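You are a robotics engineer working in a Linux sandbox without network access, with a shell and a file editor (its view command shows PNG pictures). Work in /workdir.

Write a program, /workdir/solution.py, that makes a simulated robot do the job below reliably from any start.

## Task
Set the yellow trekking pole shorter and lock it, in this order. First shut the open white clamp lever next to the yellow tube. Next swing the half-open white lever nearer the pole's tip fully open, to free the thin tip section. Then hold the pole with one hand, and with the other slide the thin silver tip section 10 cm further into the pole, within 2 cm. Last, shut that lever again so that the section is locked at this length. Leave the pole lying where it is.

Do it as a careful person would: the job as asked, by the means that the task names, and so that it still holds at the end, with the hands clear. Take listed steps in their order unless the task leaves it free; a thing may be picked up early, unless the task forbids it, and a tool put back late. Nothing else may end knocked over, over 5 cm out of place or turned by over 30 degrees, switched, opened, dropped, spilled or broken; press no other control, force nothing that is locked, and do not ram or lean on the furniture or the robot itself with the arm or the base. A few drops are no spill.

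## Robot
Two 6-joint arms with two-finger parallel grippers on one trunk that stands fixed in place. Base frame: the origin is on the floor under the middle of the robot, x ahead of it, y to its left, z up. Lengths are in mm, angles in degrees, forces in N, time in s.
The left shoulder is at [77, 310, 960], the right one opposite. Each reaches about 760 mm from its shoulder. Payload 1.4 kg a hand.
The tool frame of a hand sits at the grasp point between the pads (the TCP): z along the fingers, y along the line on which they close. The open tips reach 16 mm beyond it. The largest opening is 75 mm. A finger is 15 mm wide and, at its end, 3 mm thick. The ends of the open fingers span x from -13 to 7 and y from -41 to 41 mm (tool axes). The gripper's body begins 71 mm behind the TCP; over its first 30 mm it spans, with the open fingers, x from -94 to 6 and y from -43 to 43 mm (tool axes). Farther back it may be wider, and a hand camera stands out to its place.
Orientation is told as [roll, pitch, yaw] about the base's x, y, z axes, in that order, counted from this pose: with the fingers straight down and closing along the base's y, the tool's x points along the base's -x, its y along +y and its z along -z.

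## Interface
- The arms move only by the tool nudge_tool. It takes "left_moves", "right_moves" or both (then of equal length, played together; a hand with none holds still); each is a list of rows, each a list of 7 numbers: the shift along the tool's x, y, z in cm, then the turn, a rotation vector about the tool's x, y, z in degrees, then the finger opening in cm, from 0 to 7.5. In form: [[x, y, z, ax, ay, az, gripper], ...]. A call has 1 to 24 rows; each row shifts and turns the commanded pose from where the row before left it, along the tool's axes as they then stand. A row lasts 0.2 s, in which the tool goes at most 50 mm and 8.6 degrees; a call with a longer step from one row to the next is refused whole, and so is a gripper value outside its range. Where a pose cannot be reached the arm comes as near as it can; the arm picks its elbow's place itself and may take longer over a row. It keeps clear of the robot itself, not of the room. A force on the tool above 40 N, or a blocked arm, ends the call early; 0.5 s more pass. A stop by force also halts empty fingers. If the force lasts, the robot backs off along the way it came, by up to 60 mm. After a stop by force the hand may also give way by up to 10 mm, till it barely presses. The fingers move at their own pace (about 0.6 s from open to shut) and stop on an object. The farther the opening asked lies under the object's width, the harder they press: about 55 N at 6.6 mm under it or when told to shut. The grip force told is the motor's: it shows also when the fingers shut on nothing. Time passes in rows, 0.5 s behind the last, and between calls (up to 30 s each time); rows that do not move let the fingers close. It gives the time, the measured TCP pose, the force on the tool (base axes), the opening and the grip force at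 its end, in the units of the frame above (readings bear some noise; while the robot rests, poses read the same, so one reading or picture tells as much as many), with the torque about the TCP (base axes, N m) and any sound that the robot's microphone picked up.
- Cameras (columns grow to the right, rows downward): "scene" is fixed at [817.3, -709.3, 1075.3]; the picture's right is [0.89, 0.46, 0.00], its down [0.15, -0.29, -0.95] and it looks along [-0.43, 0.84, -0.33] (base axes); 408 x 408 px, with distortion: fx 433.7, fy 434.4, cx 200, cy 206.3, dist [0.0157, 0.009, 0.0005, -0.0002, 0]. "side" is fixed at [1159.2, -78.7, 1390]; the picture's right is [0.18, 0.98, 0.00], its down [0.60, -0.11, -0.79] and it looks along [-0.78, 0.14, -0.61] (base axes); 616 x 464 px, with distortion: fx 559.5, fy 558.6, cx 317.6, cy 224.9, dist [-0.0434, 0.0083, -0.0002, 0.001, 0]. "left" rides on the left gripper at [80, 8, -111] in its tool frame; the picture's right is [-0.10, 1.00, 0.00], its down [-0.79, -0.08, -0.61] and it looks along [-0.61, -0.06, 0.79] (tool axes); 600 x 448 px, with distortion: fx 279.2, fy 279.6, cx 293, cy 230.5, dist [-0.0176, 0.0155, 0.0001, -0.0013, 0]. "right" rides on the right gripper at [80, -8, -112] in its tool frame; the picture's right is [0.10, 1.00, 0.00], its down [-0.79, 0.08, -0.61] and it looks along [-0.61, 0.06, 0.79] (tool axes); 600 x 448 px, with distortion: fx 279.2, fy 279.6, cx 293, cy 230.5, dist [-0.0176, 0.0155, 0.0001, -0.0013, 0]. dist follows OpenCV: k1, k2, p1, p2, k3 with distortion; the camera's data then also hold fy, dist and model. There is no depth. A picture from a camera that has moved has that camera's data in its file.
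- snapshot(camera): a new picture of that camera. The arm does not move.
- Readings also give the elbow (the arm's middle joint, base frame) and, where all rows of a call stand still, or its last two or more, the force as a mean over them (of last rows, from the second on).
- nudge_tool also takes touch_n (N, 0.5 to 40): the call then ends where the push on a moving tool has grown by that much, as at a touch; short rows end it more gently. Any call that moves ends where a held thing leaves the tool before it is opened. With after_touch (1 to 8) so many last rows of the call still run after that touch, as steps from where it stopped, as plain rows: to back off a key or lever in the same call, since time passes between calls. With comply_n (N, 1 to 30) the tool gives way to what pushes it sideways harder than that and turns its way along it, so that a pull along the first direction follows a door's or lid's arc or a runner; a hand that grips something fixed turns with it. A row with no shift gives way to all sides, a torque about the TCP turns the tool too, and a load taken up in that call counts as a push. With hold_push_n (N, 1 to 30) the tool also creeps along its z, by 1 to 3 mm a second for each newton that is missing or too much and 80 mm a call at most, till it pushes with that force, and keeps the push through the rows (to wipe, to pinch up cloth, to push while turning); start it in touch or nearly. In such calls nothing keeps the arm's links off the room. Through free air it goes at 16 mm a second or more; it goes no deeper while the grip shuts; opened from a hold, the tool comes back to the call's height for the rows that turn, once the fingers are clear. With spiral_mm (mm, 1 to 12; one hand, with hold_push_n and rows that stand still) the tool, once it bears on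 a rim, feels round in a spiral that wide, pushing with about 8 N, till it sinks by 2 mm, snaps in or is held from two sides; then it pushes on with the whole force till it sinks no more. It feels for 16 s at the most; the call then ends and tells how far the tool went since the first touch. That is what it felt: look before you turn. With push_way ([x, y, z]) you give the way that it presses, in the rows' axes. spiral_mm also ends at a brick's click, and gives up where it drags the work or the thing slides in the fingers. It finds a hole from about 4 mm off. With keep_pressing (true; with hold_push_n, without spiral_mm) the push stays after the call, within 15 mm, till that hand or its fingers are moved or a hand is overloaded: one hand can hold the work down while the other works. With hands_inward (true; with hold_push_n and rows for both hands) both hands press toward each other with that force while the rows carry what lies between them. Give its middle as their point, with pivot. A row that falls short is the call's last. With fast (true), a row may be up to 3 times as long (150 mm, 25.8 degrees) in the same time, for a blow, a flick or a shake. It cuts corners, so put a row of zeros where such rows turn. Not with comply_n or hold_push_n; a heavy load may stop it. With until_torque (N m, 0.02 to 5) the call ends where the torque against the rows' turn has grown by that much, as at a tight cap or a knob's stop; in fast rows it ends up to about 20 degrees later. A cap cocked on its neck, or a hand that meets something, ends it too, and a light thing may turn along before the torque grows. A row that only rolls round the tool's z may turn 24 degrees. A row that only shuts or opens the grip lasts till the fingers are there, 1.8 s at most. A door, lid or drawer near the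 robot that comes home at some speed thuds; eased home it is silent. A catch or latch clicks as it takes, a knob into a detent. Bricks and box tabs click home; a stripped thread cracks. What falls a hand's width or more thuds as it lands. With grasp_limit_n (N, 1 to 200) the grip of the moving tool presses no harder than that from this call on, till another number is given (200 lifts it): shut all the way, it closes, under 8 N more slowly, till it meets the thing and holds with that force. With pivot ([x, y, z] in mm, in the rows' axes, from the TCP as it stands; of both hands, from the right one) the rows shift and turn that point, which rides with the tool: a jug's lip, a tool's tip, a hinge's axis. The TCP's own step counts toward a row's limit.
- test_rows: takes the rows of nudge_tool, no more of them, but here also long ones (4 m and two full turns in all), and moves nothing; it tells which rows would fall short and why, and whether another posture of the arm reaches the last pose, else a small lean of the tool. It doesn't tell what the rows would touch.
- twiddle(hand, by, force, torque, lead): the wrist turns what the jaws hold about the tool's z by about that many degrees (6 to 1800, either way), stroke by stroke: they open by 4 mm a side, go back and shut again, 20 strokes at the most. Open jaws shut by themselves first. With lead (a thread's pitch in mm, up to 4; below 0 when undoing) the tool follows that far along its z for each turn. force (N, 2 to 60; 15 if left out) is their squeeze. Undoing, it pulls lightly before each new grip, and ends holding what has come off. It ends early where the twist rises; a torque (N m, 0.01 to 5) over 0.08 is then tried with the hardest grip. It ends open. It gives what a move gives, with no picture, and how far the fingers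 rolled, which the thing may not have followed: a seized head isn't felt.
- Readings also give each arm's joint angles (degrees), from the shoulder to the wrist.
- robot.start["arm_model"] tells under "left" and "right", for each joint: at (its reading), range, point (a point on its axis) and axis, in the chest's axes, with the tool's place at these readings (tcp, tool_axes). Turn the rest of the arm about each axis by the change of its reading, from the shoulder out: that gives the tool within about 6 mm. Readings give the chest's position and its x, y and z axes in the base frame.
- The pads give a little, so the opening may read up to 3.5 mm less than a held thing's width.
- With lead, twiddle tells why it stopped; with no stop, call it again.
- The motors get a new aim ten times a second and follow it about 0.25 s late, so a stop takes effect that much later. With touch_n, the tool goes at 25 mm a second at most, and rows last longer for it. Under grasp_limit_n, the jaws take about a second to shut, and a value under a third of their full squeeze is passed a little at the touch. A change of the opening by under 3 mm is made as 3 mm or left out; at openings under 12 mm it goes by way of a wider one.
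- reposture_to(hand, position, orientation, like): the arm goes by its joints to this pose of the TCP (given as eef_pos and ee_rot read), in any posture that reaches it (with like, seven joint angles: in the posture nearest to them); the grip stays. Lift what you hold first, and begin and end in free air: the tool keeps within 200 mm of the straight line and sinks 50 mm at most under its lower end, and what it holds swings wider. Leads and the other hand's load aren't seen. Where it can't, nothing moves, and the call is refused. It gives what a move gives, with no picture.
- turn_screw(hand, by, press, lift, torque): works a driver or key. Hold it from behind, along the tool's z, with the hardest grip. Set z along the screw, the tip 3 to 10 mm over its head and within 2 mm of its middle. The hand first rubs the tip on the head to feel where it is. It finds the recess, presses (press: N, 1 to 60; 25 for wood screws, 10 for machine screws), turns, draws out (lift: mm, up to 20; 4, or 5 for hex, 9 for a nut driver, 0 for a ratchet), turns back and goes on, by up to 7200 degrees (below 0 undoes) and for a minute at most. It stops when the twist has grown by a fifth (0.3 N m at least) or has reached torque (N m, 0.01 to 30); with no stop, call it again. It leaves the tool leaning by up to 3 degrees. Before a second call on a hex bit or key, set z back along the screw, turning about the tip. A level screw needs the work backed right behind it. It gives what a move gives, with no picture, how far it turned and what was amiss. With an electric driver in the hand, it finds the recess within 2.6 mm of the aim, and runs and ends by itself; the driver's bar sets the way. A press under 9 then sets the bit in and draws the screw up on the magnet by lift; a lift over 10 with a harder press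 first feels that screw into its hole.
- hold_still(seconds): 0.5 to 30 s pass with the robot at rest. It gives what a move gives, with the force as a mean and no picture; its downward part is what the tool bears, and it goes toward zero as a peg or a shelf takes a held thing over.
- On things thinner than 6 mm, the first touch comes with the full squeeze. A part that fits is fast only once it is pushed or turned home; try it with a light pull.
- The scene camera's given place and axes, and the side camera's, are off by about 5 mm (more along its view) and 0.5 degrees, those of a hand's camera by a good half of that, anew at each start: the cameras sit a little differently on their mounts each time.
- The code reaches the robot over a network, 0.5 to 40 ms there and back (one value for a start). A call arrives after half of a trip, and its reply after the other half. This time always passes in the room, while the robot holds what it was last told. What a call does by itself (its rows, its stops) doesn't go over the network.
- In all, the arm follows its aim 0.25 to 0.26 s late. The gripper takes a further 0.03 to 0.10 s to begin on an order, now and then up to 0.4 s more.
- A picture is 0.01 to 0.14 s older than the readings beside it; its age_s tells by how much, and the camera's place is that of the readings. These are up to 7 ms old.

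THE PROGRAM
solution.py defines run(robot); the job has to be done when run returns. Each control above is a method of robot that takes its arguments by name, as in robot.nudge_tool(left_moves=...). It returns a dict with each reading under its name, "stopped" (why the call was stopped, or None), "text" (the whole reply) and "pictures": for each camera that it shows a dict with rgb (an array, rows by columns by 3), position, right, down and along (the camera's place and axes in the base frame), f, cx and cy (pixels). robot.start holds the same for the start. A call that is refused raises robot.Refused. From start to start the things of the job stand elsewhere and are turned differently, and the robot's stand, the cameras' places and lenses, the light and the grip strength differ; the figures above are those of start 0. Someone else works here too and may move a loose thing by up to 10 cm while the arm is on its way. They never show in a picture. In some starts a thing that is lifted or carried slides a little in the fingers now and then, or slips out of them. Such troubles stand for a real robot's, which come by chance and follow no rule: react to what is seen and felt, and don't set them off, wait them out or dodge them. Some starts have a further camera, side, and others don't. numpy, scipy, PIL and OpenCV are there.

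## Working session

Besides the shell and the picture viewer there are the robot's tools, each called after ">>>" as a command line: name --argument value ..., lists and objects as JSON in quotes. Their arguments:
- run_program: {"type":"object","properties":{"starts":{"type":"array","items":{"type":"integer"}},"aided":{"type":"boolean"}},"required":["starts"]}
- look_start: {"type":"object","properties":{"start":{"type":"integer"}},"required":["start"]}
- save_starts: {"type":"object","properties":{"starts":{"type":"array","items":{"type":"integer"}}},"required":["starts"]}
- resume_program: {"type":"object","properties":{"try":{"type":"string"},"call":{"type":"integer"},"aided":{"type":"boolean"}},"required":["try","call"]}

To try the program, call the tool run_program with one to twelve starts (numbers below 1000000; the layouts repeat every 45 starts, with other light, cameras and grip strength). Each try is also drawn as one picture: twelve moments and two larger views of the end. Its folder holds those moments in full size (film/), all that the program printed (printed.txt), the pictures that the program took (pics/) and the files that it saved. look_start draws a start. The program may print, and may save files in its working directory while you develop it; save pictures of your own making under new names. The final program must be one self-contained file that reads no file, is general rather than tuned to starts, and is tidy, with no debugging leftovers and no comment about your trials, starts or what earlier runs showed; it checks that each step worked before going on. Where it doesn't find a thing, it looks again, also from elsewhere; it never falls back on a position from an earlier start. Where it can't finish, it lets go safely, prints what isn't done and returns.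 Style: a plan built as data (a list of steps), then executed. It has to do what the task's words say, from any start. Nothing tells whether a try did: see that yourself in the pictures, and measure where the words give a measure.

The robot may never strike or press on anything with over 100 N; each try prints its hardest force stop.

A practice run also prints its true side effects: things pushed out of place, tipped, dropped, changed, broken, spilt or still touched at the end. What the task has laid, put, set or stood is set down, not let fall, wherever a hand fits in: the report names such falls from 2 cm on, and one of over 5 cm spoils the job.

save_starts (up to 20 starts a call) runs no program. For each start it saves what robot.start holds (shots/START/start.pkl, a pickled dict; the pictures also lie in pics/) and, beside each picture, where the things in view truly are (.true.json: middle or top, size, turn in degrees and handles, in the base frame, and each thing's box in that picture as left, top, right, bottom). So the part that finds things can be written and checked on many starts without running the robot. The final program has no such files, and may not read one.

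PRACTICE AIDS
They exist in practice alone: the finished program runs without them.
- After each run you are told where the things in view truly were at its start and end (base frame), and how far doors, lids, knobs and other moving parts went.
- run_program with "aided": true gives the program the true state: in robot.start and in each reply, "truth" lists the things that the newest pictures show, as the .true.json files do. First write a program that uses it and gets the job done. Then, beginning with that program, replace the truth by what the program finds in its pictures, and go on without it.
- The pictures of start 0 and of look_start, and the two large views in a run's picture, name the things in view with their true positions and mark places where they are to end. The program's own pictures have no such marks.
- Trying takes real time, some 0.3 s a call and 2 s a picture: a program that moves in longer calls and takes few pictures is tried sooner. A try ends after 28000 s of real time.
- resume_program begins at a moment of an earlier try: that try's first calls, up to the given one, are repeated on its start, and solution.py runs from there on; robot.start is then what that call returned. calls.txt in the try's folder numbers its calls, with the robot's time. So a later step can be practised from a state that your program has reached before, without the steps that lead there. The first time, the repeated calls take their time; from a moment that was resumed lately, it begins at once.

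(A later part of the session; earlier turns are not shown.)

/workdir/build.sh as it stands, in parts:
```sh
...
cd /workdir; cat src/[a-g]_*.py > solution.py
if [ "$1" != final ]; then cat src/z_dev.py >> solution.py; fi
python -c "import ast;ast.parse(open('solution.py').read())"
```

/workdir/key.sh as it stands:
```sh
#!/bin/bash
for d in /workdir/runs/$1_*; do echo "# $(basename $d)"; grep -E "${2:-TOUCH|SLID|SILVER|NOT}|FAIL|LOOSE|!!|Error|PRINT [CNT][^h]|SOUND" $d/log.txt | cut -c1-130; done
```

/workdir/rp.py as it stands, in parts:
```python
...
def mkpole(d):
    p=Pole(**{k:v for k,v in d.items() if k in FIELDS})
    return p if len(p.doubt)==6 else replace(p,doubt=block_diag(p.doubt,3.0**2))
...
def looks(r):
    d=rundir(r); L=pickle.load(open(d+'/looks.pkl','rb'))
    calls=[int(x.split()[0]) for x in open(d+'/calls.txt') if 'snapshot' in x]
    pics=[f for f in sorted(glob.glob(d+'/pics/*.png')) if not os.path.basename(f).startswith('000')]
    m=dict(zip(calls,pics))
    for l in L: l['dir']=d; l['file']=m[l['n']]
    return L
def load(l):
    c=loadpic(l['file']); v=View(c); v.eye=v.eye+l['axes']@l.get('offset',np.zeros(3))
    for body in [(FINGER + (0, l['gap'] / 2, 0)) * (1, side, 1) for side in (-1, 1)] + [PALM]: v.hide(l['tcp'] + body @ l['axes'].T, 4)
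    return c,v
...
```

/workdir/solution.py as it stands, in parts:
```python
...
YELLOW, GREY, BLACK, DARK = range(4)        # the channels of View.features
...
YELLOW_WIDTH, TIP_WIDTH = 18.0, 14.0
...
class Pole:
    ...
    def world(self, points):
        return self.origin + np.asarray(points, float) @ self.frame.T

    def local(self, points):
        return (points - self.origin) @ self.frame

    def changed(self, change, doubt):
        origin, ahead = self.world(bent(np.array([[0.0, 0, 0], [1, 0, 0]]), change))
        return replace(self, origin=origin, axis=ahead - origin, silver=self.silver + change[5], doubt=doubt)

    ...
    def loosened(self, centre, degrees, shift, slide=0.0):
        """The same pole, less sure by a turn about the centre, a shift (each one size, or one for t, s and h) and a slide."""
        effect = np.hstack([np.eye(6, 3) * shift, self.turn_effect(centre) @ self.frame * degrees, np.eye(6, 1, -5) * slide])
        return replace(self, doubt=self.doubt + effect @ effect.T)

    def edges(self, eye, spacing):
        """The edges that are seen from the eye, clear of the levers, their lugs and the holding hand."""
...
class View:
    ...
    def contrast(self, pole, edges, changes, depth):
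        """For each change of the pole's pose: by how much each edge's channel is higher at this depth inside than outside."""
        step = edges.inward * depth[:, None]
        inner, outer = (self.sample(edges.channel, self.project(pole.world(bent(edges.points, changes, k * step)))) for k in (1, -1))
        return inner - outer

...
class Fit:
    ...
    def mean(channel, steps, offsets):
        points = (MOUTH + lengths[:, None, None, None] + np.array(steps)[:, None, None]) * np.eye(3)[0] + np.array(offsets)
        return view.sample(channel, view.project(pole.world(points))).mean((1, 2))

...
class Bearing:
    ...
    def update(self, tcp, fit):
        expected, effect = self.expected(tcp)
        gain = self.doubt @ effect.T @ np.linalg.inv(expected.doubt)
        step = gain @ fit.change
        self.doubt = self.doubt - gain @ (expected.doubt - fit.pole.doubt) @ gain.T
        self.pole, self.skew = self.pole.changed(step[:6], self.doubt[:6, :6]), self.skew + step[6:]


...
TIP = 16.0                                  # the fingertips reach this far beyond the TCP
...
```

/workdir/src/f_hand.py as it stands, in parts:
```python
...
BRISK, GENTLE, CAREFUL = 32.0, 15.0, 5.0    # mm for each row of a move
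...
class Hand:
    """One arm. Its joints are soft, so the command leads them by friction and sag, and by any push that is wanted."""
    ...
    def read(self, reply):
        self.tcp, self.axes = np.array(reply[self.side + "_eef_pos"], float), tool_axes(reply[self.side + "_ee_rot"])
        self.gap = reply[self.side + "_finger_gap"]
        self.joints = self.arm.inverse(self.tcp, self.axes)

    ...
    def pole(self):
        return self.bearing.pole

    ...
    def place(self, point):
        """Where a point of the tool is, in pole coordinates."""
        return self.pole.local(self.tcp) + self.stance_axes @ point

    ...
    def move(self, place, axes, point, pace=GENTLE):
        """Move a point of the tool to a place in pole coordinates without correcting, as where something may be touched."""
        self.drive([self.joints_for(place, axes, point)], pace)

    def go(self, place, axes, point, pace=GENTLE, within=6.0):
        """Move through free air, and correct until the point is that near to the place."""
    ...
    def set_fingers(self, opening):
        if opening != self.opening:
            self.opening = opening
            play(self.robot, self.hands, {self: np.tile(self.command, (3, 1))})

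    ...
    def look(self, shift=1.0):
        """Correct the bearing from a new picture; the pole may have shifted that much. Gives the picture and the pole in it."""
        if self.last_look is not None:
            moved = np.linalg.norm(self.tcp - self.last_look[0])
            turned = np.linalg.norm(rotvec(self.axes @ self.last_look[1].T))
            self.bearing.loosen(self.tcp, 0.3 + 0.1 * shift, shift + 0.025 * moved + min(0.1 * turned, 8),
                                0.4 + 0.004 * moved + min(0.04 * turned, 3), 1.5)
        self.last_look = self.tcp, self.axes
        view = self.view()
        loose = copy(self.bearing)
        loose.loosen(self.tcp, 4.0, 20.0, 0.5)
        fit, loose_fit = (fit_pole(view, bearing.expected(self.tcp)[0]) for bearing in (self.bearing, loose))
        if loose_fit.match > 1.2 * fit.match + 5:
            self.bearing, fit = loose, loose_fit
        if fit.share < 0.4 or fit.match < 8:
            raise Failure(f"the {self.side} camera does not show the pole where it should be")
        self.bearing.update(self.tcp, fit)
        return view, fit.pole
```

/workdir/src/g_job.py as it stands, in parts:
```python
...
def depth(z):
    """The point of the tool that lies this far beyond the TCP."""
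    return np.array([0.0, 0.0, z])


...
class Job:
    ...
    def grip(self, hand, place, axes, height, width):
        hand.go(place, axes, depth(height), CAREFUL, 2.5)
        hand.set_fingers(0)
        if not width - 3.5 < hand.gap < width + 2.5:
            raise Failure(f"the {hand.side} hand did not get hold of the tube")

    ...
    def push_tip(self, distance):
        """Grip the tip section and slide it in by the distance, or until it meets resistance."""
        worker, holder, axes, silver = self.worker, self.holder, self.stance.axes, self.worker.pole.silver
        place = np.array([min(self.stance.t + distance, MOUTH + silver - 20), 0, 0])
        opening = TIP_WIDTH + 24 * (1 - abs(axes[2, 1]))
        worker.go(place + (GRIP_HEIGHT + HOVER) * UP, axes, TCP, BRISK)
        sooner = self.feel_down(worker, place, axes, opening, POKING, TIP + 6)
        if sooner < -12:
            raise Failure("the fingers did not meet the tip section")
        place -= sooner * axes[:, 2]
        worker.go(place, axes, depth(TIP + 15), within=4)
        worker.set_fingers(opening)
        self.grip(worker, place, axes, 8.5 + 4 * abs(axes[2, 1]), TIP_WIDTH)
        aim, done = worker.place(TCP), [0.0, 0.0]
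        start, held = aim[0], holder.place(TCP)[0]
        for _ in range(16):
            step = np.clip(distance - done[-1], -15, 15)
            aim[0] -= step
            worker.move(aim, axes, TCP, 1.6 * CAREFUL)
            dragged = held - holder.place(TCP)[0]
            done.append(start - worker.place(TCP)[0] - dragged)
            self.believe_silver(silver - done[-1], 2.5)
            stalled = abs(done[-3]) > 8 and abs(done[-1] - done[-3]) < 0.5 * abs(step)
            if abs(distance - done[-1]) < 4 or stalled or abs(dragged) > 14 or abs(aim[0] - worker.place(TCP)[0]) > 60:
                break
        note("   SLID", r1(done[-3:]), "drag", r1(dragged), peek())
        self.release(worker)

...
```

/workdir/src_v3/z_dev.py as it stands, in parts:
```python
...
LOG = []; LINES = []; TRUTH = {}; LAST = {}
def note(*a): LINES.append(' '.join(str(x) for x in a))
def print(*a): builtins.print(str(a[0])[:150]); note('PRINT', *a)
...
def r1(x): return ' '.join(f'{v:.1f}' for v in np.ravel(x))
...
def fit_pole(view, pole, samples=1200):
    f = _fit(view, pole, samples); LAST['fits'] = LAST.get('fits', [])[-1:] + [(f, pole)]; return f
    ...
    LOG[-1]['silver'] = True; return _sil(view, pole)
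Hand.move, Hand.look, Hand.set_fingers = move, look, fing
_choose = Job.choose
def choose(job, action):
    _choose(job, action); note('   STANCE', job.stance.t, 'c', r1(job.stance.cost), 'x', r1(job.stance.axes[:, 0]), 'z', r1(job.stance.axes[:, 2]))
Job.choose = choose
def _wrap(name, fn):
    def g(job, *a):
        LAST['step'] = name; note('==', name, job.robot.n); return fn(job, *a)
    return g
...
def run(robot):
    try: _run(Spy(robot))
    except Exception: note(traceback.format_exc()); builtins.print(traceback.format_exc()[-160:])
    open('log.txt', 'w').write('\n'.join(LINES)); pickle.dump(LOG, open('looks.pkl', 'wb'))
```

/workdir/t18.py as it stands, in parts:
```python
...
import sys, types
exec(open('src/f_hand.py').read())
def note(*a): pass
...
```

View /workdir/v/m1.png

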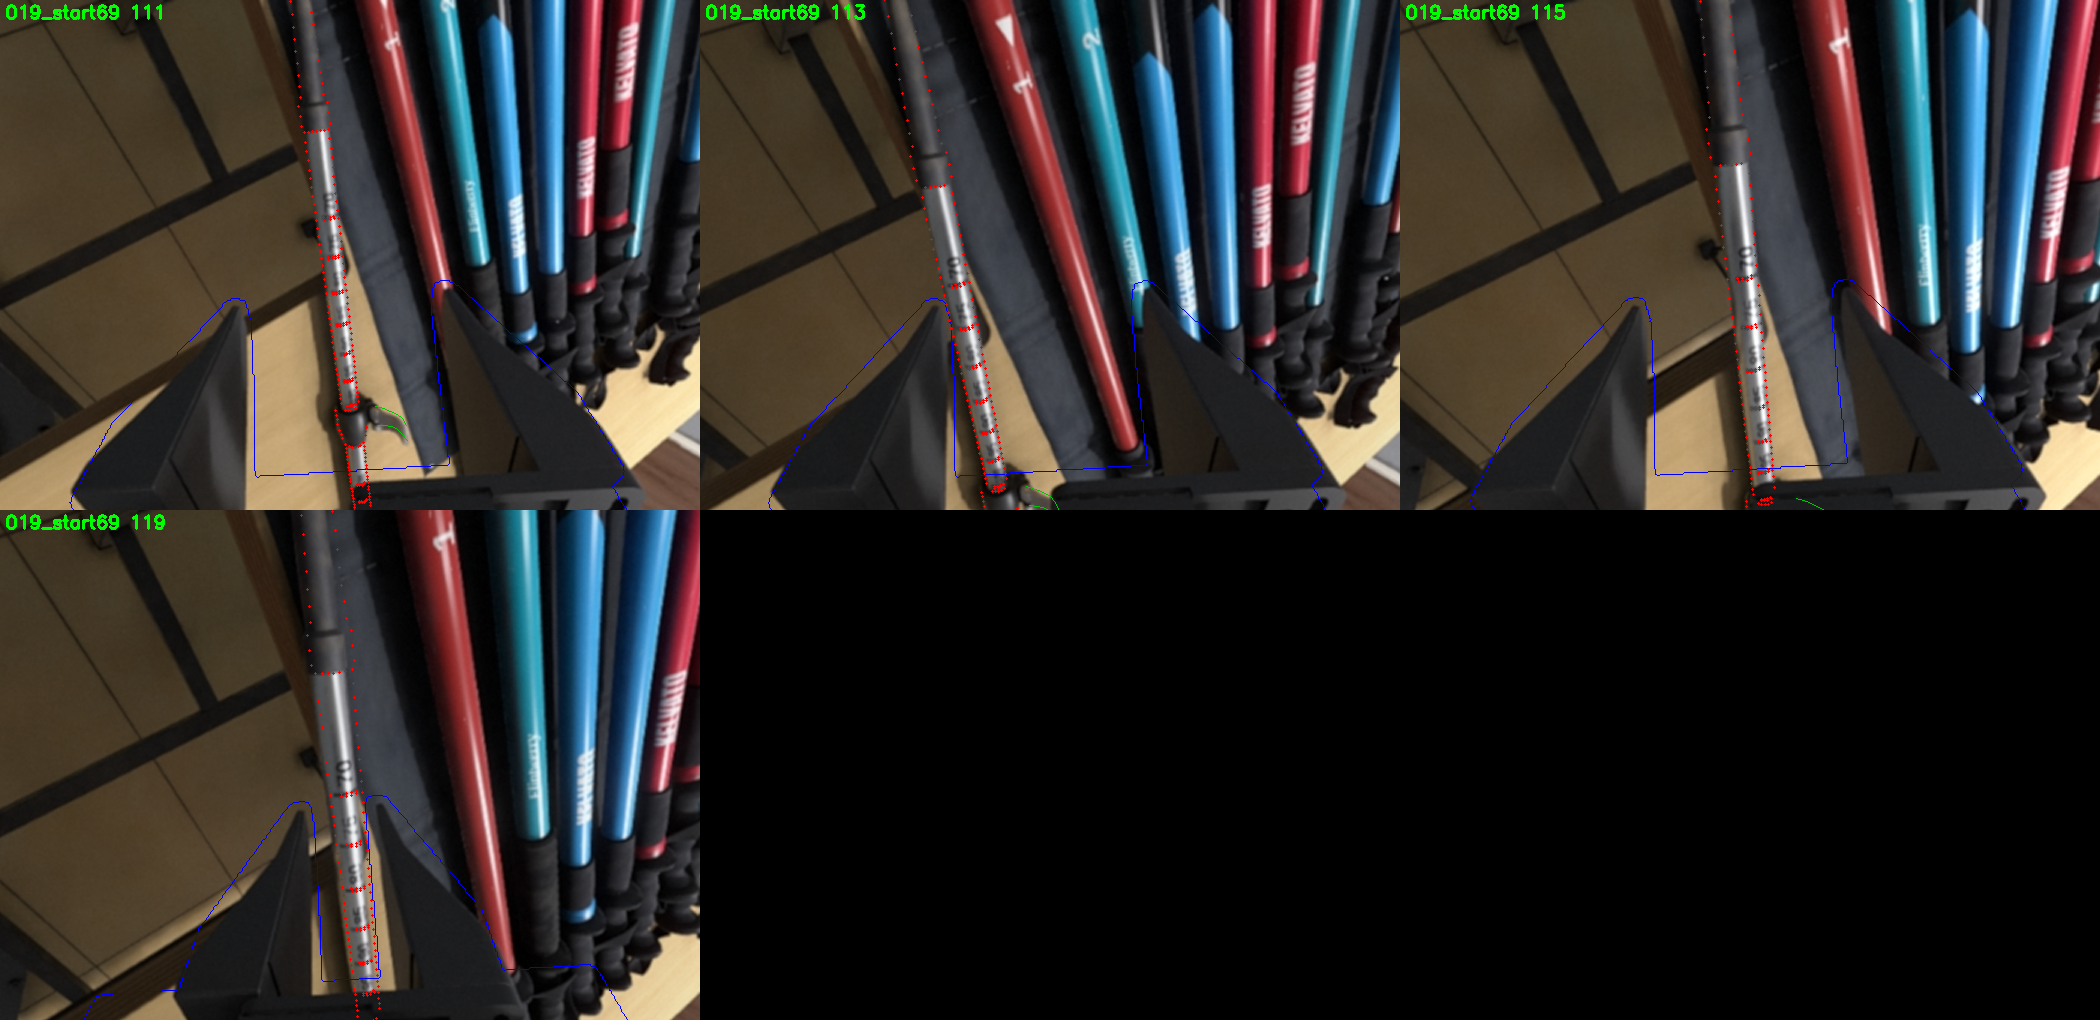

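```bash
cd /workdir && tail -11 v/t3.txt | cut -c1-120; head -c 900 runs/019_start69/calls.txt; echo; ls runs/019_start69 | head -20; ./key.sh 019 "PRESS|OPEN|!!|SLID|TOUCH" | grep -v "^$" | awk '{printf "%s;", $0} /^#/{print ""}' | sed 's/   / /g; s/PRESS/P/g' | fold -w 220
```

```text
27 | e=[ 2 -4 -2] a=[1 0] dot=1 sil=203 7s | e=[ 1 -4 -2] a=[1 0] dot=1 sil=203 5s True
28 | e=[-1  2  4] a=[0 0] dot=1 sil=201 7s | e=[3 6 4] a=[1 1] dot=1 sil=204 5s True
29 | e=[-7 -4  5] a=[0 0] dot=1 sil=204 7s | e=[-1  0  1] a=[-1  0] dot=1 sil=202 6s True
30 | e=[3 0 1] a=[0 0] dot=1 sil=201 7s | e=[ 0 -1  1] a=[-1  0] dot=1 sil=201 4s True
31 | e=[7 5 4] a=[0 0] dot=1 sil=202 8s | e=[10  5  2] a=[0 0] dot=1 sil=202 6s True
32 | e=[-5  1  1] a=[0 0] dot=1 sil=203 9s | e=[-4  1  2] a=[-1  1] dot=1 sil=203 6s True
33 | e=[ 4 -3  9] a=[0 0] dot=1 sil=203 10s | e=[10  2 17] a=[-1  0] dot=1 sil=203 7s True
34 | e=[-6 -7  6] a=[0 0] dot=1 sil=203 9s | e=[-5 -1 -1] a=[0 0] dot=1 sil=203 7s True
35 | e=[-10  -6   3] a=[0 0] dot=1 sil=203 8s | e=[-8 -4  1] a=[-1  1] dot=1 sil=203 6s True
36 | e=[  2 -11   7] a=[0 0] dot=1 sil=203 6s | e=[ 3 -7 -1] a=[1 0] dot=1 sil=203 5s True
37 | e=[-5  4  2] a=[0 0] dot=1 sil=204 11s | e=[3 4 0] a=[1 0] dot=1 sil=202 7s True
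1 0.1 s snapshot
2 0.1 s snapshot
3 0.2 s snapshot
4 0.2 s snapshot
5 17.8 s nudge_tool
6 18.9 s nudge_tool
7 19.0 s snapshot
8 21.6 s nudge_tool
9 21.6 s snapshot
10 24.2 s nudge_tool
11 25.1 s nudge_tool
12 25.2 s snapshot
13 27.6 s nudge_tool
14 28.4 s nudge_tool
15 29.1 s nudge_tool
16 30.1 s nudge_tool
17 31.0 s nudge_tool
18 31.9 s nudge_tool
19 32.9 s nudge_tool
20 34.2 s nudge_tool
21 35.5 s nudge_tool
22 38.5 s nudge_tool
23 39.3 s nudge_tool
24 39.3 s snapshot
25 42.0 s nudge_tool
26 42.0 s snapshot
27 45.1 s nudge_tool
28 46.8 s nudge_tool
29 47.6 s nudge_tool
30 48.5 s nudge_tool
31 50.5 s nudge_tool
32 50.5 s snapshot
33 51.4 s nudge_tool
34 52.1 s nudge_tool
35 53.3 s nudge_tool
36 54.8 s nudge_tool
37 56.5 s nudge_tool
38 56.5 s snapshot
39 59.3 s nudge_tool
40 59.4 s snapshot
41 62.1 s nudge_tool
42 63.7 s nudge_tool
43 64.4 s nudge_tool
44 65.2 s nudge_tool
45 65.9 s nud
calls.txt
film
film.png
log.txt
looks.pkl
pics
printed.txt
solution.py
# 019_start27;
 TOUCH 6.8 0.0 0.0 -1.0 1.0 0.0 0.0; P -2.0 -1.4 31.3 [40 60 200 100]; P 0.4 -3.4 29.6 [40 60 200 100]; P 1.1 -2.2 26.7 [34 60 200 100]; P 1.3 1.6 22.1 [26 60 200 100]; P 1.3 3.3 16.7 [-0 60 200 100]; P -3.7 0.3 18.7 [-0
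 60 200 100]; P -2.3 1.9 15.9 [-0 60 200 100]; P -2.5 0.3 18.7 [-0 60 200 100]; OPEN -0.6 -15.8 27.7 0.5 -0.9 0.0 [-0 110 200 100]; OPEN -0.2 -23.6 30.8 [-0 110 200 100]; TOUCH 0.3 -0.2 -0.1 -1.0 1.0 -0.0 -0.2; SLID 74.2
 88.2 100.0 drag 0.5 [-0 110 104 100]; P -4.4 -3.7 31.1 [-0 38 104 100]; P -2.8 -4.1 31.1 [-0 38 104 100]; P -2.5 -3.4 29.1 [-0 35 104 100]; P -2.6 -1.2 25.9 [-0 29 104 100]; P -0.5 3.7 18.8 [-0 -0 104 100]; P -1.4 1.9 1
9.9 [-0 -0 104 100]; P -0.4 2.4 18.6 [-0 -0 104 100]; P -1.3 1.6 20.0 [-0 -0 104 100];# 019_start47;
 TOUCH 11.1 0.0 0.0 -1.0 -1.0 0.0 0.0; P -1.1 -4.0 32.0 [38 60 200 100]; P 0.2 -4.5 30.7 [38 60 200 100]; P 0.1 -4.5 29.9 [38 60 200 100]; P 1.2 -3.5 27.3 [32 60 200 100]; P 1.8 6.3 15.3 [-0 60 200 100]; P -0.2 3.2 16.0 
[-0 60 200 100]; P 1.3 3.8 15.4 [-0 60 200 100]; P 0.2 3.3 16.5 [-0 60 200 100]; OPEN -0.2 -18.2 30.1 -0.3 0.8 -0.6 [-0 110 200 100]; OPEN -0.4 -20.7 32.2 [-0 110 200 100]; TOUCH 2.2 0.4 -0.3 -0.9 -0.9 -0.1 -0.4; SLID 71
.1 85.6 100.2 drag 0.1 [-0 110 104 100]; P 0.6 -5.3 29.9 [-0 40 104 100]; P 0.3 -2.8 30.5 [-0 40 104 100]; P 1.0 -2.4 29.6 [-0 39 104 100]; P 0.1 1.3 24.9 [-0 26 104 100]; P 0.1 4.0 16.0 [-0 -0 104 100]; P 0.2 1.1 16.7 [
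-0 -0 104 100]; P 1.0 2.3 16.0 [-0 -0 104 100]; P -0.6 1.2 16.8 [-0 -0 104 100];# 019_start61;
 TOUCH 8.9 0.0 0.0 -1.0 1.0 0.0 0.0; P -2.8 -1.3 31.2 [40 60 200 100]; P -0.1 -3.3 30.4 [40 60 200 100]; P 0.3 -3.3 28.9 [38 60 200 100]; P 0.8 -1.2 25.5 [30 60 200 100]; P 0.1 4.1 17.0 [-0 60 200 100]; P -2.6 0.2 16.9 [
-0 60 200 100]; P -0.5 -0.6 14.4 [-0 60 200 100]; P -2.4 -0.2 16.8 [-0 60 200 100]; OPEN -1.3 -19.0 32.3 0.3 -1.0 0.1 [-0 104 200 100]; OPEN -4.0 -29.7 36.6 [-0 110 200 100]; TOUCH 0.1 -0.1 0.0 -1.0 1.0 0.0 -0.1; SLID 71
.2 86.0 99.5 drag 0.3 [-0 110 100 100]; P -1.4 -1.0 32.0 [-0 38 100 100]; P 0.5 -2.0 32.2 [-0 38 100 100]; P 1.2 -1.8 30.4 [-0 34 100 100]; P 1.3 0.3 26.1 [-0 25 100 100]; P 0.3 4.4 17.8 [-0 -0 100 100]; P 0.6 2.4 19.1 [
-0 -0 100 100]; P 1.9 1.5 18.5 [-0 -0 100 100]; P 0.8 1.6 19.6 [-0 -0 100 100];# 019_start63;
 TOUCH 7.4 0.0 0.1 -1.0 -1.0 0.0 0.0; P -2.4 -0.1 30.2 [37 60 200 100]; P -2.4 -0.7 28.6 [34 60 200 100]; P -2.5 -1.8 28.2 [34 60 200 100]; P -2.1 -2.1 26.6 [34 60 200 100]; P 0.0 3.0 15.9 [-0 60 200 100]; P -4.5 4.0 19.
6 [-0 60 200 100]; P -3.5 0.9 15.8 [-0 60 200 100]; P -1.7 2.6 17.9 [-0 60 200 100]; OPEN 0.6 -18.5 29.6 -0.0 -1.0 -0.3 [-0 110 200 100]; OPEN 0.0 -22.7 29.6 [-0 110 200 100]; TOUCH -1.0 -0.1 0.1 -1.0 1.0 0.0 -0.1; SLID 
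73.6 88.2 100.1 drag 0.2 [-0 110 103 100]; P -3.0 0.7 32.6 [-0 39 103 100]; P 1.0 -5.9 30.7 [-0 39 103 100]; P 0.7 -5.5 29.6 [-0 36 103 100]; P 0.7 -5.3 28.5 [-0 33 103 100]; P 4.2 -5.6 19.2 [-0 -0 103 100]; P -0.9 2.4 1
8.1 [-0 -0 103 100]; P -1.2 -1.2 17.1 [-0 -0 103 100]; P -0.4 0.7 18.1 [-0 -0 103 100];# 019_start69;
 TOUCH 8.6 0.2 -0.1 -1.0 1.0 0.0 0.2; P -1.8 -4.6 31.4 [42 60 200 100]; P -0.1 -5.1 29.8 [42 60 200 100]; P -0.8 -4.0 26.7 [35 60 200 100]; P -2.5 -3.1 24.6 [31 60 200 100]; P -0.0 1.7 17.4 [-0 60 200 100]; P -1.8 -1.3 1
7.9 [-0 60 200 100]; P -1.6 -0.1 14.4 [-0 60 200 100]; P 0.5 0.1 16.9 [-0 60 200 100]; OPEN -0.3 -16.3 28.2 1.0 -0.3 0.1 [-0 110 200 100]; OPEN -0.0 -19.9 32.1 [-0 110 200 100]; TOUCH 2.2 0.1 -0.5 -0.9 1.0 0.1 0.1;PRINT 
Could not slide the tip section in: the left hand did not get hold of the tube; TOUCH 7.2 0.1 -0.1 -1.0 1.0 0.0 0.1;175 l LOOK m=35 sh=0.39 ch -2.8 -1.6 0.1 0.5 -0.3 0.1 sd 7.6 7.2 9.6 1.2 1.4 1.7 skew -0.5 -1.8 -0.1 [-0
 110 210 100] FAIL;PRINT Could not slide the tip section in: the left camera does not show the pole where it should be; TOUCH 6.1 0.1 -0.1 -1.0 1.0 0.0 0.1; TOUCH 1.8 -0.1 -0.7 -0.7 1.0 -0.1 -0.1;PRINT Could not slide th
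e tip section in: the left hand did not get hold of the tube; TOUCH 3.5 0.2 -0.1 -1.0 -1.0 -0.0 -0.2;283 l LOOK m=8 sh=0.57 ch -0.2 0.9 -0.3 -0.2 -0.1 -0.1 sd 4.3 5.6 6.2 1.0 1.3 3.7 skew -0.4 -1.1 -0.1 [-0 110 213 100] 
FAIL;PRINT Could not slide the tip section in: the left camera does not show the pole where it should be;PRINT Not done: slide the tip section in; shut the lower lever; let go of the pole;# 019_start89;
 TOUCH -1.5 0.0 0.0 -1.0 -1.0 0.0 0.0; P -1.8 -4.7 25.8 [36 60 200 100]; P -0.3 -4.4 25.7 [36 60 200 100]; P -3.0 -3.2 25.0 [36 60 200 100]; P -2.2 -3.1 23.5 [36 60 200 100]; P -0.5 -0.9 17.4 [-0 60 200 100]; P -0.4 0.8 
15.5 [-0 60 200 100]; P -1.6 1.9 13.9 [-0 60 200 100]; P 0.0 2.4 15.4 [-0 60 200 100]; OPEN 0.1 -14.6 26.4 1.0 -0.3 0.0 [-0 110 200 100]; OPEN 0.5 -16.5 29.5 [-0 110 200 100]; TOUCH 0.4 -0.1 -0.4 -0.9 1.0 -0.0 -0.1; SLID
 68.6 83.2 98.9 drag 0.0 [-0 110 108 100]; TOUCH -2.7 -0.1 -0.4 -0.9 1.0 -0.0 -0.1; SLID 1.7 8.9 15.8 drag -0.0 [-0 110 96 100]; P -0.5 -2.1 27.9 [-0 37 96 100]; P -0.3 -1.5 28.0 [-0 37 96 100]; P -1.8 -1.4 27.0 [-0 37 9
6 100]; P -3.2 -3.1 24.5 [-0 33 96 100]; P 0.8 -2.7 20.6 [-0 14 96 100]; P -1.1 0.7 22.7 [-0 14 96 100]; P -3.4 1.7 21.3 [-0 14 96 100]; P -0.0 4.7 18.9 [-0 -0 96 100];
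```

```bash
cd /workdir && python - <<'EOF'
def sub(f,a,b,n=1):
    s=open(f).read(); assert s.count(a)>=1,(f,a); assert n!=1 or s.count(a)==1,(f,a,s.count(a)); open(f,'w').write(s.replace(a,b))
f='src/g_job.py'
sub(f,'''        hand.go(place, axes, depth(height), CAREFUL, 2.5)
        hand.set_fingers(0)
''','''        hand.go(place, axes, depth(height + 13), within=3)
        hand.move(place, axes, depth(height), CAREFUL)
        note("   GRIP", r1(hand.place(depth(height)) - place), r1(axes[:, 2]))
        hand.set_fingers(0)
        note("   GRIPPED", r1(hand.place(depth(height)) - place), hand.gap)
''')
sub(f,'opening = TIP_WIDTH + 24 * (1 - abs(axes[2, 1]))','opening = TIP_WIDTH + 24')
sub(f,'worker.go(place, axes, depth(TIP + 15), within=4)','worker.go(place, axes, depth(TIP + 18), within=6)')
sub('src/f_hand.py','fit.share < 0.4 or fit.match < 8','fit.share < 0.35 or fit.match < 5')
f='src/z_dev.py'
sub(f,'Hand.move, Hand.look, Hand.set_fingers = move, look, fing','''Hand.move, Hand.look, Hand.set_fingers = move, look, fing
LEADS = []; _drive, _learn = Hand.path_through, Hand.learn_lead
def pt(s, aims, pace):
    before = dict(side=s.side, n=s.robot.n, joints=s.joints, command=s.command, lead=s.lead, heading=s.heading, aims=aims, pace=pace)
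    r = _drive(s, aims, pace); LEADS.append(dict(before, path=r, heading2=s.heading, lead2=s.lead)); return r
def ll(s):
    [l for l in LEADS if l['side'] == s.side][-1].update(free=True, after=s.joints); _learn(s)
Hand.path_through, Hand.learn_lead = pt, ll''')
sub(f,"pickle.dump(LOG, open('looks.pkl', 'wb'))","pickle.dump(LOG, open('looks.pkl', 'wb')); pickle.dump(LEADS, open('leads.pkl', 'wb'))")
EOF
./build.sh && echo 'PEEK = True' >> solution.py
cat > t19.py <<'EOF'
# how does look() behave when the pole has been moved?
from rp import *
exec(open('src/e_stance.py').read()); exec(open('src/f_hand.py').read())
rng=np.random.default_rng(1)
def norm(v,p):
    e=p.edges(v.eye,12.0); c=v.contrast(p,e,np.zeros(6),0.6*e.depth); ok=np.isfinite(c)&(e.depth>1)
    c=np.clip(c,-0.5,1)
    return np.mean(c[ok]) if ok.any() else 0, (np.mean(c[ok&e.rings]) if (ok&e.rings).any() else np.nan), (ok&e.rings).sum(), (ok&(e.channel==YELLOW)).sum()
for r in sys.argv[1:]:
    L=looks(r); hold=L[0]['side']
    for l in L[:4]:
        c,v=load(l); T=mkpole(l['fit']); P=mkpole(l['prior'])
        f=fit_pole(v,P); print(r,l['n'],l['side']==hold,f'ok m={f.match:.0f} sh={f.share:.2f} y={f.yellow:.0f}',np.round(norm(v,f.pole),2),flush=True)
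        for k in range(4):
            a=rng.uniform(0,2*np.pi) if k>1 else k*np.pi; d=rng.uniform(35,100)
            ch=np.array([d*np.cos(a),d*np.sin(a),0,rng.uniform(-5,5)*(k>1),0,0]); Q=P.changed(ch,P.doubt)
            f1=fit_pole(v,Q); f2=fit_pole(v,Q.loosened(l['tcp'],4.0,20.0))
            f=f2 if f2.match>1.2*f1.match+5 else f1
            t0=T.local(l['tcp'])[0]; err=T.local(f.pole.world([t0,0,0]))-(t0,0,0)
            print('    ',np.round(ch[:2]).astype(int),'err',np.round(err).astype(int),f'm={f.match:.0f} sh={f.share:.2f} y={f.yellow:.0f}',np.round(norm(v,f.pole),2),'WRONG' if np.linalg.norm(err)>20 else '',flush=True)
EOF
export OMP_NUM_THREADS=1; nohup python t19.py 019_start27 019_start47 019_start61 019_start63 019_start69 019_start89 > v/t19.txt 2>&1 &
```

```text
(no output)
```

>>> run_program --starts '[69,46,70,71,62,48]' --aided true

```text
start 69: the program ran to its end; ended at 362 s after 304 calls; force stops 0; side effects: none; picture: runs/020_start69/film.png
truly, at the start (base frame, mm): pole eight upper lever middle [653.0, -28.0, 742.0], turned to 110.0 degrees (shut 0.0, open 110.0); pole eight lower lever middle [679.0, 117.0, 742.0], turned to 60.0 degrees (shut 0.0, open 110.0); number eight trekking pole middle [585.0, -247.0, 729.0], turned 77.0 degrees; pole eight lower section middle [675.0, 157.0, 721.0], slid to 200.0 (shut 0.0, open 330.0); pole eight middle section middle [627.0, -54.0, 722.0], slid to 100.0 (shut 0.0, open 340.0)
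truly, at the end (base frame, mm): pole eight upper lever middle [642.0, -27.0, 735.0], turned to -0.0 degrees (shut 0.0, open 110.0); pole eight lower lever middle [675.0, 117.0, 734.0], turned to -0.0 degrees (shut 0.0, open 110.0); number eight trekking pole middle [585.0, -248.0, 729.0], turned 77.0 degrees; pole eight lower section middle [655.0, 65.0, 721.0], slid to 106.6 (shut 0.0, open 330.0); pole eight middle section middle [627.0, -55.0, 722.0], slid to 100.1 (shut 0.0, open 340.0); number one trekking pole middle [775.0, 184.0, 732.0], turned 92.0 degrees; wrist strap middle [536.0, -452.0, 727.0]; number two trekking pole middle [815.0, 187.0, 732.0], turned 92.0 degrees; wrist strap middle [818.0, -19.0, 730.0]; tool drawer middle [588.0, -338.0, 593.0], slid to 0.0 (shut 0.0, open 300.0); number three trekking pole middle [852.0, 192.0, 733.0], turned 92.0 degrees; wrist strap middle [779.0, -107.0, 715.0]; number four trekking pole middle [892.0, 189.0, 735.0], turned 92.0 degrees; pole one middle section middle [769.0, 309.0, 726.0], slid to 27.0 (shut 0.0, open 340.0); wrist strap middle [895.0, -14.0, 730.0]; wrist strap middle [862.0, -86.0, 716.0]
truly, parts that move: pole eight upper lever turns from 0 (shut) to 110 (open) degrees: 110 at the start, -0 to 110 on the way, -0 at the end; pole eight lower lever turns from 0 (shut) to 110 (open) degrees: 60 at the start, -0 to 110 on the way, -0 at the end; pole eight lower section slides from 0 (shut) to 330 (open) mm: 200 at the start, 106.6 to 200.1 on the way, 106.6 at the end; pole eight middle section slides from 0 (shut) to 340 (open) mm: 100 at the start, 100 to 100.1 on the way, 100.1 at the end; tool drawer slides from 0 (shut) to 300 (open) mm: 0 at the start, 0 to 0 on the way, 0 at the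 end; pole eight upper thumb nut turns from 0 (shut) to 540 (open) degrees: 360 at the start, 360 to 360 on the way, 360 at the end; pole one middle section slides from 0 (shut) to 340 (open) mm: 27 at the start, 27 to 27 on the way, 27 at the end; pole two middle section slides from 0 (shut) to 340 (open) mm: 0 at the start, 0 to 0 on the way, 0 at the end
Could not shut the lower lever: the fingertips slid off the lever
The pole is set shorter and locked.

start 46: the program ran to its end; ended at 262 s after 232 calls; force stops 0; side effects: none; picture: runs/020_start46/film.png
truly, at the start (base frame, mm): pole eight upper lever middle [670.0, -15.0, 742.0], turned to 110.0 degrees (shut 0.0, open 110.0); pole eight lower lever middle [670.0, 132.0, 742.0], turned to 60.0 degrees (shut 0.0, open 110.0); number eight trekking pole middle [642.0, -243.0, 729.0], turned 87.0 degrees; pole eight lower section middle [659.0, 171.0, 721.0], slid to 200.0 (shut 0.0, open 330.0); wrist strap middle [630.0, -452.0, 727.0]
truly, at the end (base frame, mm): pole eight upper lever middle [659.0, -16.0, 735.0], turned to -0.0 degrees (shut 0.0, open 110.0); pole eight lower lever middle [668.0, 130.0, 734.0], turned to -0.0 degrees (shut 0.0, open 110.0); number eight trekking pole middle [640.0, -244.0, 729.0], turned 86.0 degrees; pole eight lower section middle [657.0, 76.0, 721.0], slid to 106.4 (shut 0.0, open 330.0); number one trekking pole middle [775.0, 184.0, 732.0], turned 92.0 degrees; pole eight middle section middle [650.0, -46.0, 722.0], slid to 100.1 (shut 0.0, open 340.0); number two trekking pole middle [815.0, 187.0, 732.0], turned 92.0 degrees; wrist strap middle [625.0, -453.0, 726.0]; wrist strap middle [779.0, -107.0, 715.0]; tool drawer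 middle [588.0, -338.0, 593.0], slid to 0.0 (shut 0.0, open 300.0); number three trekking pole middle [852.0, 192.0, 733.0], turned 92.0 degrees; wrist strap middle [818.0, -19.0, 730.0]; pole one middle section middle [769.0, 309.0, 726.0], slid to 27.0 (shut 0.0, open 340.0); pole two middle section middle [809.0, 292.0, 726.0], slid to 0.0 (shut 0.0, open 340.0); pole one lower section middle [768.0, 325.0, 726.0], slid to -0.0 (shut 0.0, open 330.0); number four trekking pole middle [892.0, 189.0, 735.0], turned 92.0 degrees
truly, parts that move: pole eight upper lever turns from 0 (shut) to 110 (open) degrees: 110 at the start, -0 to 110 on the way, -0 at the end; pole eight lower lever turns from 0 (shut) to 110 (open) degrees: 60 at the start, -0 to 110 on the way, -0 at the end; pole eight lower section slides from 0 (shut) to 330 (open) mm: 200 at the start, 106.4 to 200 on the way, 106.4 at the end; pole eight middle section slides from 0 (shut) to 340 (open) mm: 100 at the start, 100 to 100.1 on the way, 100.1 at the end; tool drawer slides from 0 (shut) to 300 (open) mm: 0 at the start, 0 to 0 on the way, 0 at the end; pole eight upper thumb nut turns from 0 (shut) to 540 (open) degrees: 360 at the start, 360 to 360 on the way, 360 at the end; pole one middle section slides from 0 (shut) to 340 (open) mm: 27 at the start, 27 to 27 on the way, 27 at the end; pole two middle section slides from 0 (shut) to 340 (open) mm: 0 at the start, 0 to 0 on the way, 0 at the end
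The pole is set shorter and locked.

start 70: the program ran to its end; ended at 454 s after 349 calls; force stops 0; side effects: none; picture: runs/020_start70/film.png
truly, at the start (base frame, mm): pole eight upper lever middle [580.0, -15.0, 742.0], turned to 110.0 degrees (shut 0.0, open 110.0); pole eight lower lever middle [478.0, 91.0, 741.0], turned to 60.0 degrees (shut 0.0, open 110.0); number eight trekking pole middle [718.0, -198.0, 729.0], turned 131.0 degrees; pole eight lower section middle [442.0, 111.0, 720.0], slid to 200.0 (shut 0.0, open 330.0); pole eight middle section middle [585.0, -51.0, 721.0], slid to 100.0 (shut 0.0, open 340.0)
truly, at the end (base frame, mm): pole eight upper lever middle [574.0, -22.0, 734.0], turned to -0.0 degrees (shut 0.0, open 110.0); pole eight lower lever middle [480.0, 91.0, 734.0], turned to -0.0 degrees (shut 0.0, open 110.0); number eight trekking pole middle [715.0, -202.0, 729.0], turned 129.0 degrees; pole eight lower section middle [508.0, 45.0, 721.0], slid to 107.9 (shut 0.0, open 330.0); pole eight middle section middle [587.0, -51.0, 721.0], slid to 100.0 (shut 0.0, open 340.0); pole eight upper thumb nut middle [581.0, -17.0, 711.0], turned to 360.1 degrees (shut 0.0, open 540.0); wrist strap middle [717.0, -333.0, 715.0]; tool drawer middle [689.0, -35.0, 593.0], slid to 0.0 (shut 0.0, open 300.0); wrist strap middle [673.0, -407.0, 716.0]; wrist strap middle [752.0, -423.0, 730.0]; wrist strap middle [846.0, -365.0, 726.0]; wrist strap middle [629.0, -468.0, 716.0]; wrist strap middle [701.0, -482.0, 730.0]; wrist strap middle [553.0, -489.0, 715.0]; wrist strap middle [692.0, -581.0, 729.0]; number one trekking pole middle [926.0, -537.0, 732.0], turned -43.0 degrees
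truly, parts that move: pole eight upper lever turns from 0 (shut) to 110 (open) degrees: 110 at the start, -0 to 110 on the way, -0 at the end; pole eight lower lever turns from 0 (shut) to 110 (open) degrees: 60 at the start, -0 to 110 on the way, -0 at the end; pole eight lower section slides from 0 (shut) to 330 (open) mm: 200 at the start, 107.9 to 200 on the way, 107.9 at the end; pole eight middle section slides from 0 (shut) to 340 (open) mm: 100 at the start, 100 to 100 on the way, 100 at the end; tool drawer slides from 0 (shut) to 300 (open) mm: 0 at the start, 0 to 0 on the way, 0 at the end; pole eight lower thumb nut turns from 0 (shut) to 540 (open) degrees: 360 at the start, 360 to 360 on the way, 360 at the end; pole eight upper thumb nut turns from 0 (shut) to 540 (open) degrees: 360.1 at the start, 360.1 to 360.1 on the way, 360.1 at the end; spares drawer slides from 0 (shut) to 300 (open) mm: 0 at the start, 0 to 0 on the way, 0 at the end
Could not slide the tip section in: the left hand felt nothing under it
Could not slide the tip section in: the left hand felt nothing under it
The pole is set shorter and locked.

start 71: the program ran to its end; ended at 344 s after 236 calls; force stops 0; side effects: none; picture: runs/020_start71/film.png
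truly, at the start (base frame, mm): pole eight upper lever middle [209.0, 263.0, 742.0], turned to 110.0 degrees (shut 0.0, open 110.0); pole eight lower lever middle [263.0, 127.0, 742.0], turned to 60.0 degrees (shut 0.0, open 110.0); number eight trekking pole middle [151.0, 485.0, 729.0], turned -71.0 degrees; pole eight lower section middle [288.0, 95.0, 721.0], slid to 200.0 (shut 0.0, open 330.0); pole eight middle section middle [218.0, 299.0, 722.0], slid to 100.0 (shut 0.0, open 340.0); pole eight upper thumb nut middle [212.0, 265.0, 712.0], turned to 360.0 degrees (shut 0.0, open 540.0); wrist strap middle [439.0, 469.0, 715.0]; wrist strap middle [513.0, 426.0, 716.0]; wrist strap middle [529.0, 505.0, 730.0]; wrist strap middle [574.0, 382.0, 716.0]; wrist strap middle [595.0, 306.0, 715.0]; wrist strap middle [588.0, 453.0, 730.0]; tool drawer middle [141.0, 442.0, 593.0], slid to 0.0 (shut 0.0, open 300.0); spares drawer middle [521.0, 62.0, 593.0], slid to 0.0 (shut 0.0, open 300.0)
truly, at the end (base frame, mm): pole eight upper lever middle [220.0, 269.0, 735.0], turned to -0.0 degrees (shut 0.0, open 110.0); pole eight lower lever middle [263.0, 129.0, 742.0], turned to 59.9 degrees (shut 0.0, open 110.0); number eight trekking pole middle [150.0, 487.0, 729.0], turned -71.0 degrees; pole eight lower section middle [288.0, 97.0, 721.0], slid to 200.0 (shut 0.0, open 330.0); pole eight middle section middle [217.0, 301.0, 722.0], slid to 100.2 (shut 0.0, open 340.0); wrist strap middle [439.0, 469.0, 715.0]; wrist strap middle [513.0, 426.0, 716.0]; wrist strap middle [529.0, 505.0, 730.0]; wrist strap middle [84.0, 686.0, 726.0]; wrist strap middle [574.0, 382.0, 716.0]; wrist strap middle [588.0, 453.0, 730.0]
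truly, parts that move: pole eight upper lever turns from 0 (shut) to 110 (open) degrees: 110 at the start, -0 to 110 on the way, -0 at the end; pole eight lower lever turns from 0 (shut) to 110 (open) degrees: 60 at the start, 59.9 to 60 on the way, 59.9 at the end; pole eight lower section slides from 0 (shut) to 330 (open) mm: 200 at the start, 200 to 200 on the way, 200 at the end; pole eight middle section slides from 0 (shut) to 340 (open) mm: 100 at the start, 100 to 100.2 on the way, 100.2 at the end; pole eight upper thumb nut turns from 0 (shut) to 540 (open) degrees: 360 at the start, 360 to 360 on the way, 360 at the end; tool drawer slides from 0 (shut) to 300 (open) mm: 0 at the start, 0 to 0 on the way, 0 at the end; spares drawer slides from 0 (shut) to 300 (open) mm: 0 at the start, 0 to 0 on the way, 0 at the end; pole eight lower thumb nut turns from 0 (shut) to 540 (open) degrees: 360 at the start, 360 to 360 on the way, 360 at the end
Could not shut the upper lever: the right hand is kept from its place
Could not shut the upper lever: the fingertips slid off the lever
Could not shut the upper lever: the fingertips slid off the lever
Could not shut the upper lever: the right camera does not show the pole where it should be
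Not done: shut the upper lever; open the lower lever; slide the tip section in; shut the lower lever; let go of the pole

start 62: the program ran to its end; ended at 300 s after 243 calls; force stops 0; side effects: none; picture: runs/020_start62/film.png
truly, at the start (base frame, mm): pole eight upper lever middle [294.0, 354.0, 742.0], turned to 110.0 degrees (shut 0.0, open 110.0); pole eight lower lever middle [224.0, 483.0, 741.0], turned to 60.0 degrees (shut 0.0, open 110.0); number eight trekking pole middle [377.0, 140.0, 729.0], turned 115.0 degrees; pole eight lower section middle [197.0, 513.0, 720.0], slid to 200.0 (shut 0.0, open 330.0); pole eight middle section middle [289.0, 318.0, 721.0], slid to 100.0 (shut 0.0, open 340.0); wrist strap middle [464.0, -50.0, 727.0]; wrist strap middle [593.0, 71.0, 715.0]; wrist strap middle [614.0, -12.0, 716.0]; tool drawer middle [362.0, 262.0, 593.0], slid to 0.0 (shut 0.0, open 300.0); wrist strap middle [587.0, -154.0, 715.0]; wrist strap middle [626.0, -86.0, 716.0]; spares drawer middle [362.0, -275.0, 593.0], slid to 0.0 (shut 0.0, open 300.0); wrist strap middle [681.0, 32.0, 730.0]; wrist strap middle [686.0, -45.0, 730.0]; wrist strap middle [532.0, -310.0, 724.0]
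truly, at the end (base frame, mm): pole eight upper lever middle [284.0, 346.0, 735.0], turned to -0.0 degrees (shut 0.0, open 110.0); pole eight lower lever middle [221.0, 479.0, 734.0], turned to -0.0 degrees (shut 0.0, open 110.0); number eight trekking pole middle [377.0, 137.0, 729.0], turned 115.0 degrees; pole eight lower section middle [239.0, 421.0, 721.0], slid to 101.6 (shut 0.0, open 330.0); pole eight lower thumb nut middle [229.0, 482.0, 711.0], turned to 358.0 degrees (shut 0.0, open 540.0); wrist strap middle [465.0, -53.0, 727.0]; wrist strap middle [593.0, 71.0, 715.0]; pole eight middle section middle [290.0, 315.0, 721.0], slid to 100.1 (shut 0.0, open 340.0); pole eight upper thumb nut middle [292.0, 349.0, 711.0], turned to 360.0 degrees (shut 0.0, open 540.0); tool drawer middle [362.0, 262.0, 593.0], slid to 0.0 (shut 0.0, open 300.0); wrist strap middle [614.0, -12.0, 716.0]; wrist strap middle [681.0, 32.0, 730.0]; wrist strap middle [626.0, -86.0, 716.0]; wrist strap middle [587.0, -154.0, 715.0]; wrist strap middle [686.0, -45.0, 730.0]; wrist strap middle [624.0, -245.0, 716.0]
truly, parts that move: pole eight upper lever turns from 0 (shut) to 110 (open) degrees: 110 at the start, -0 to 110 on the way, -0 at the end; pole eight lower lever turns from 0 (shut) to 110 (open) degrees: 60 at the start, -0 to 60 on the way, -0 at the end; pole eight lower section slides from 0 (shut) to 330 (open) mm: 200 at the start, 101.6 to 200 on the way, 101.6 at the end; pole eight middle section slides from 0 (shut) to 340 (open) mm: 100 at the start, 100 to 100.1 on the way, 100.1 at the end; tool drawer slides from 0 (shut) to 300 (open) mm: 0 at the start, 0 to 0 on the way, 0 at the end; spares drawer slides from 0 (shut) to 300 (open) mm: 0 at the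 start, 0 to 0 on the way, 0 at the end; pole eight upper thumb nut turns from 0 (shut) to 540 (open) degrees: 360 at the start, 360 to 360 on the way, 360 at the end; pole eight lower thumb nut turns from 0 (shut) to 540 (open) degrees: 360 at the start, 358 to 360 on the way, 358 at the end
The pole is set shorter and locked.

start 48: the program ran to its end; ended at 458 s after 360 calls; force stops 0; side effects: none; picture: runs/020_start48/film.png
truly, at the start (base frame, mm): pole eight upper lever middle [495.0, -137.0, 737.0], turned to 110.0 degrees (shut 0.0, open 110.0); pole eight lower lever middle [472.0, 8.0, 734.0], turned to 60.0 degrees (shut 0.0, open 110.0); number eight trekking pole middle [502.0, -367.0, 726.0], turned 96.0 degrees; pole eight lower section middle [455.0, 44.0, 713.0], slid to 200.0 (shut 0.0, open 330.0); pole eight middle section middle [479.0, -170.0, 717.0], slid to 100.0 (shut 0.0, open 340.0); pole eight lower thumb nut middle [476.0, 7.0, 704.0], turned to 360.0 degrees (shut 0.0, open 540.0)
truly, at the end (base frame, mm): pole eight upper lever middle [495.0, -138.0, 730.0], turned to -0.0 degrees (shut 0.0, open 110.0); pole eight lower lever middle [483.0, 8.0, 727.0], turned to -0.0 degrees (shut 0.0, open 110.0); number eight trekking pole middle [508.0, -367.0, 726.0], turned 95.0 degrees; pole eight lower section middle [480.0, -50.0, 715.0], slid to 104.4 (shut 0.0, open 330.0); pole eight lower thumb nut middle [492.0, 8.0, 704.0], turned to 360.0 degrees (shut 0.0, open 540.0); pole eight upper thumb nut middle [504.0, -138.0, 706.0], turned to 360.0 degrees (shut 0.0, open 540.0); pole eight middle section middle [490.0, -169.0, 717.0], slid to 100.0 (shut 0.0, open 340.0); tool drawer middle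 [562.0, -312.0, 593.0], slid to 0.0 (shut 0.0, open 300.0); cross screwdriver middle [460.0, -270.0, 582.0], turned -176.0 degrees; wrist strap middle [527.0, -575.0, 727.0]; wrist strap middle [371.0, -543.0, 715.0]; pliers middle [688.0, -283.0, 575.0], turned -172.0 degrees; wrist strap middle [288.0, -564.0, 716.0]; wrist strap middle [332.0, -631.0, 730.0]; wrist strap middle [214.0, -576.0, 716.0]; wrist strap middle [254.0, -636.0, 730.0]
truly, parts that move: pole eight upper lever turns from 0 (shut) to 110 (open) degrees: 110 at the start, -0 to 110 on the way, -0 at the end; pole eight lower lever turns from 0 (shut) to 110 (open) degrees: 60 at the start, -0 to 110 on the way, -0 at the end; pole eight lower section slides from 0 (shut) to 330 (open) mm: 200 at the start, 104.4 to 200 on the way, 104.4 at the end; pole eight middle section slides from 0 (shut) to 340 (open) mm: 100 at the start, 100 to 100 on the way, 100 at the end; pole eight lower thumb nut turns from 0 (shut) to 540 (open) degrees: 360 at the start, 360 to 360 on the way, 360 at the end; tool drawer slides from 0 (shut) to 300 (open) mm: 0 at the start, 0 to 0 on the way, 0 at the end; pole eight upper thumb nut turns from 0 (shut) to 540 (open) degrees: 360 at the start, 360 to 360 on the way, 360 at the end
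Could not shut the upper lever: the fingertips slid off the lever
Could not shut the upper lever: the fingertips slid off the lever
The pole is set shorter and locked.
```

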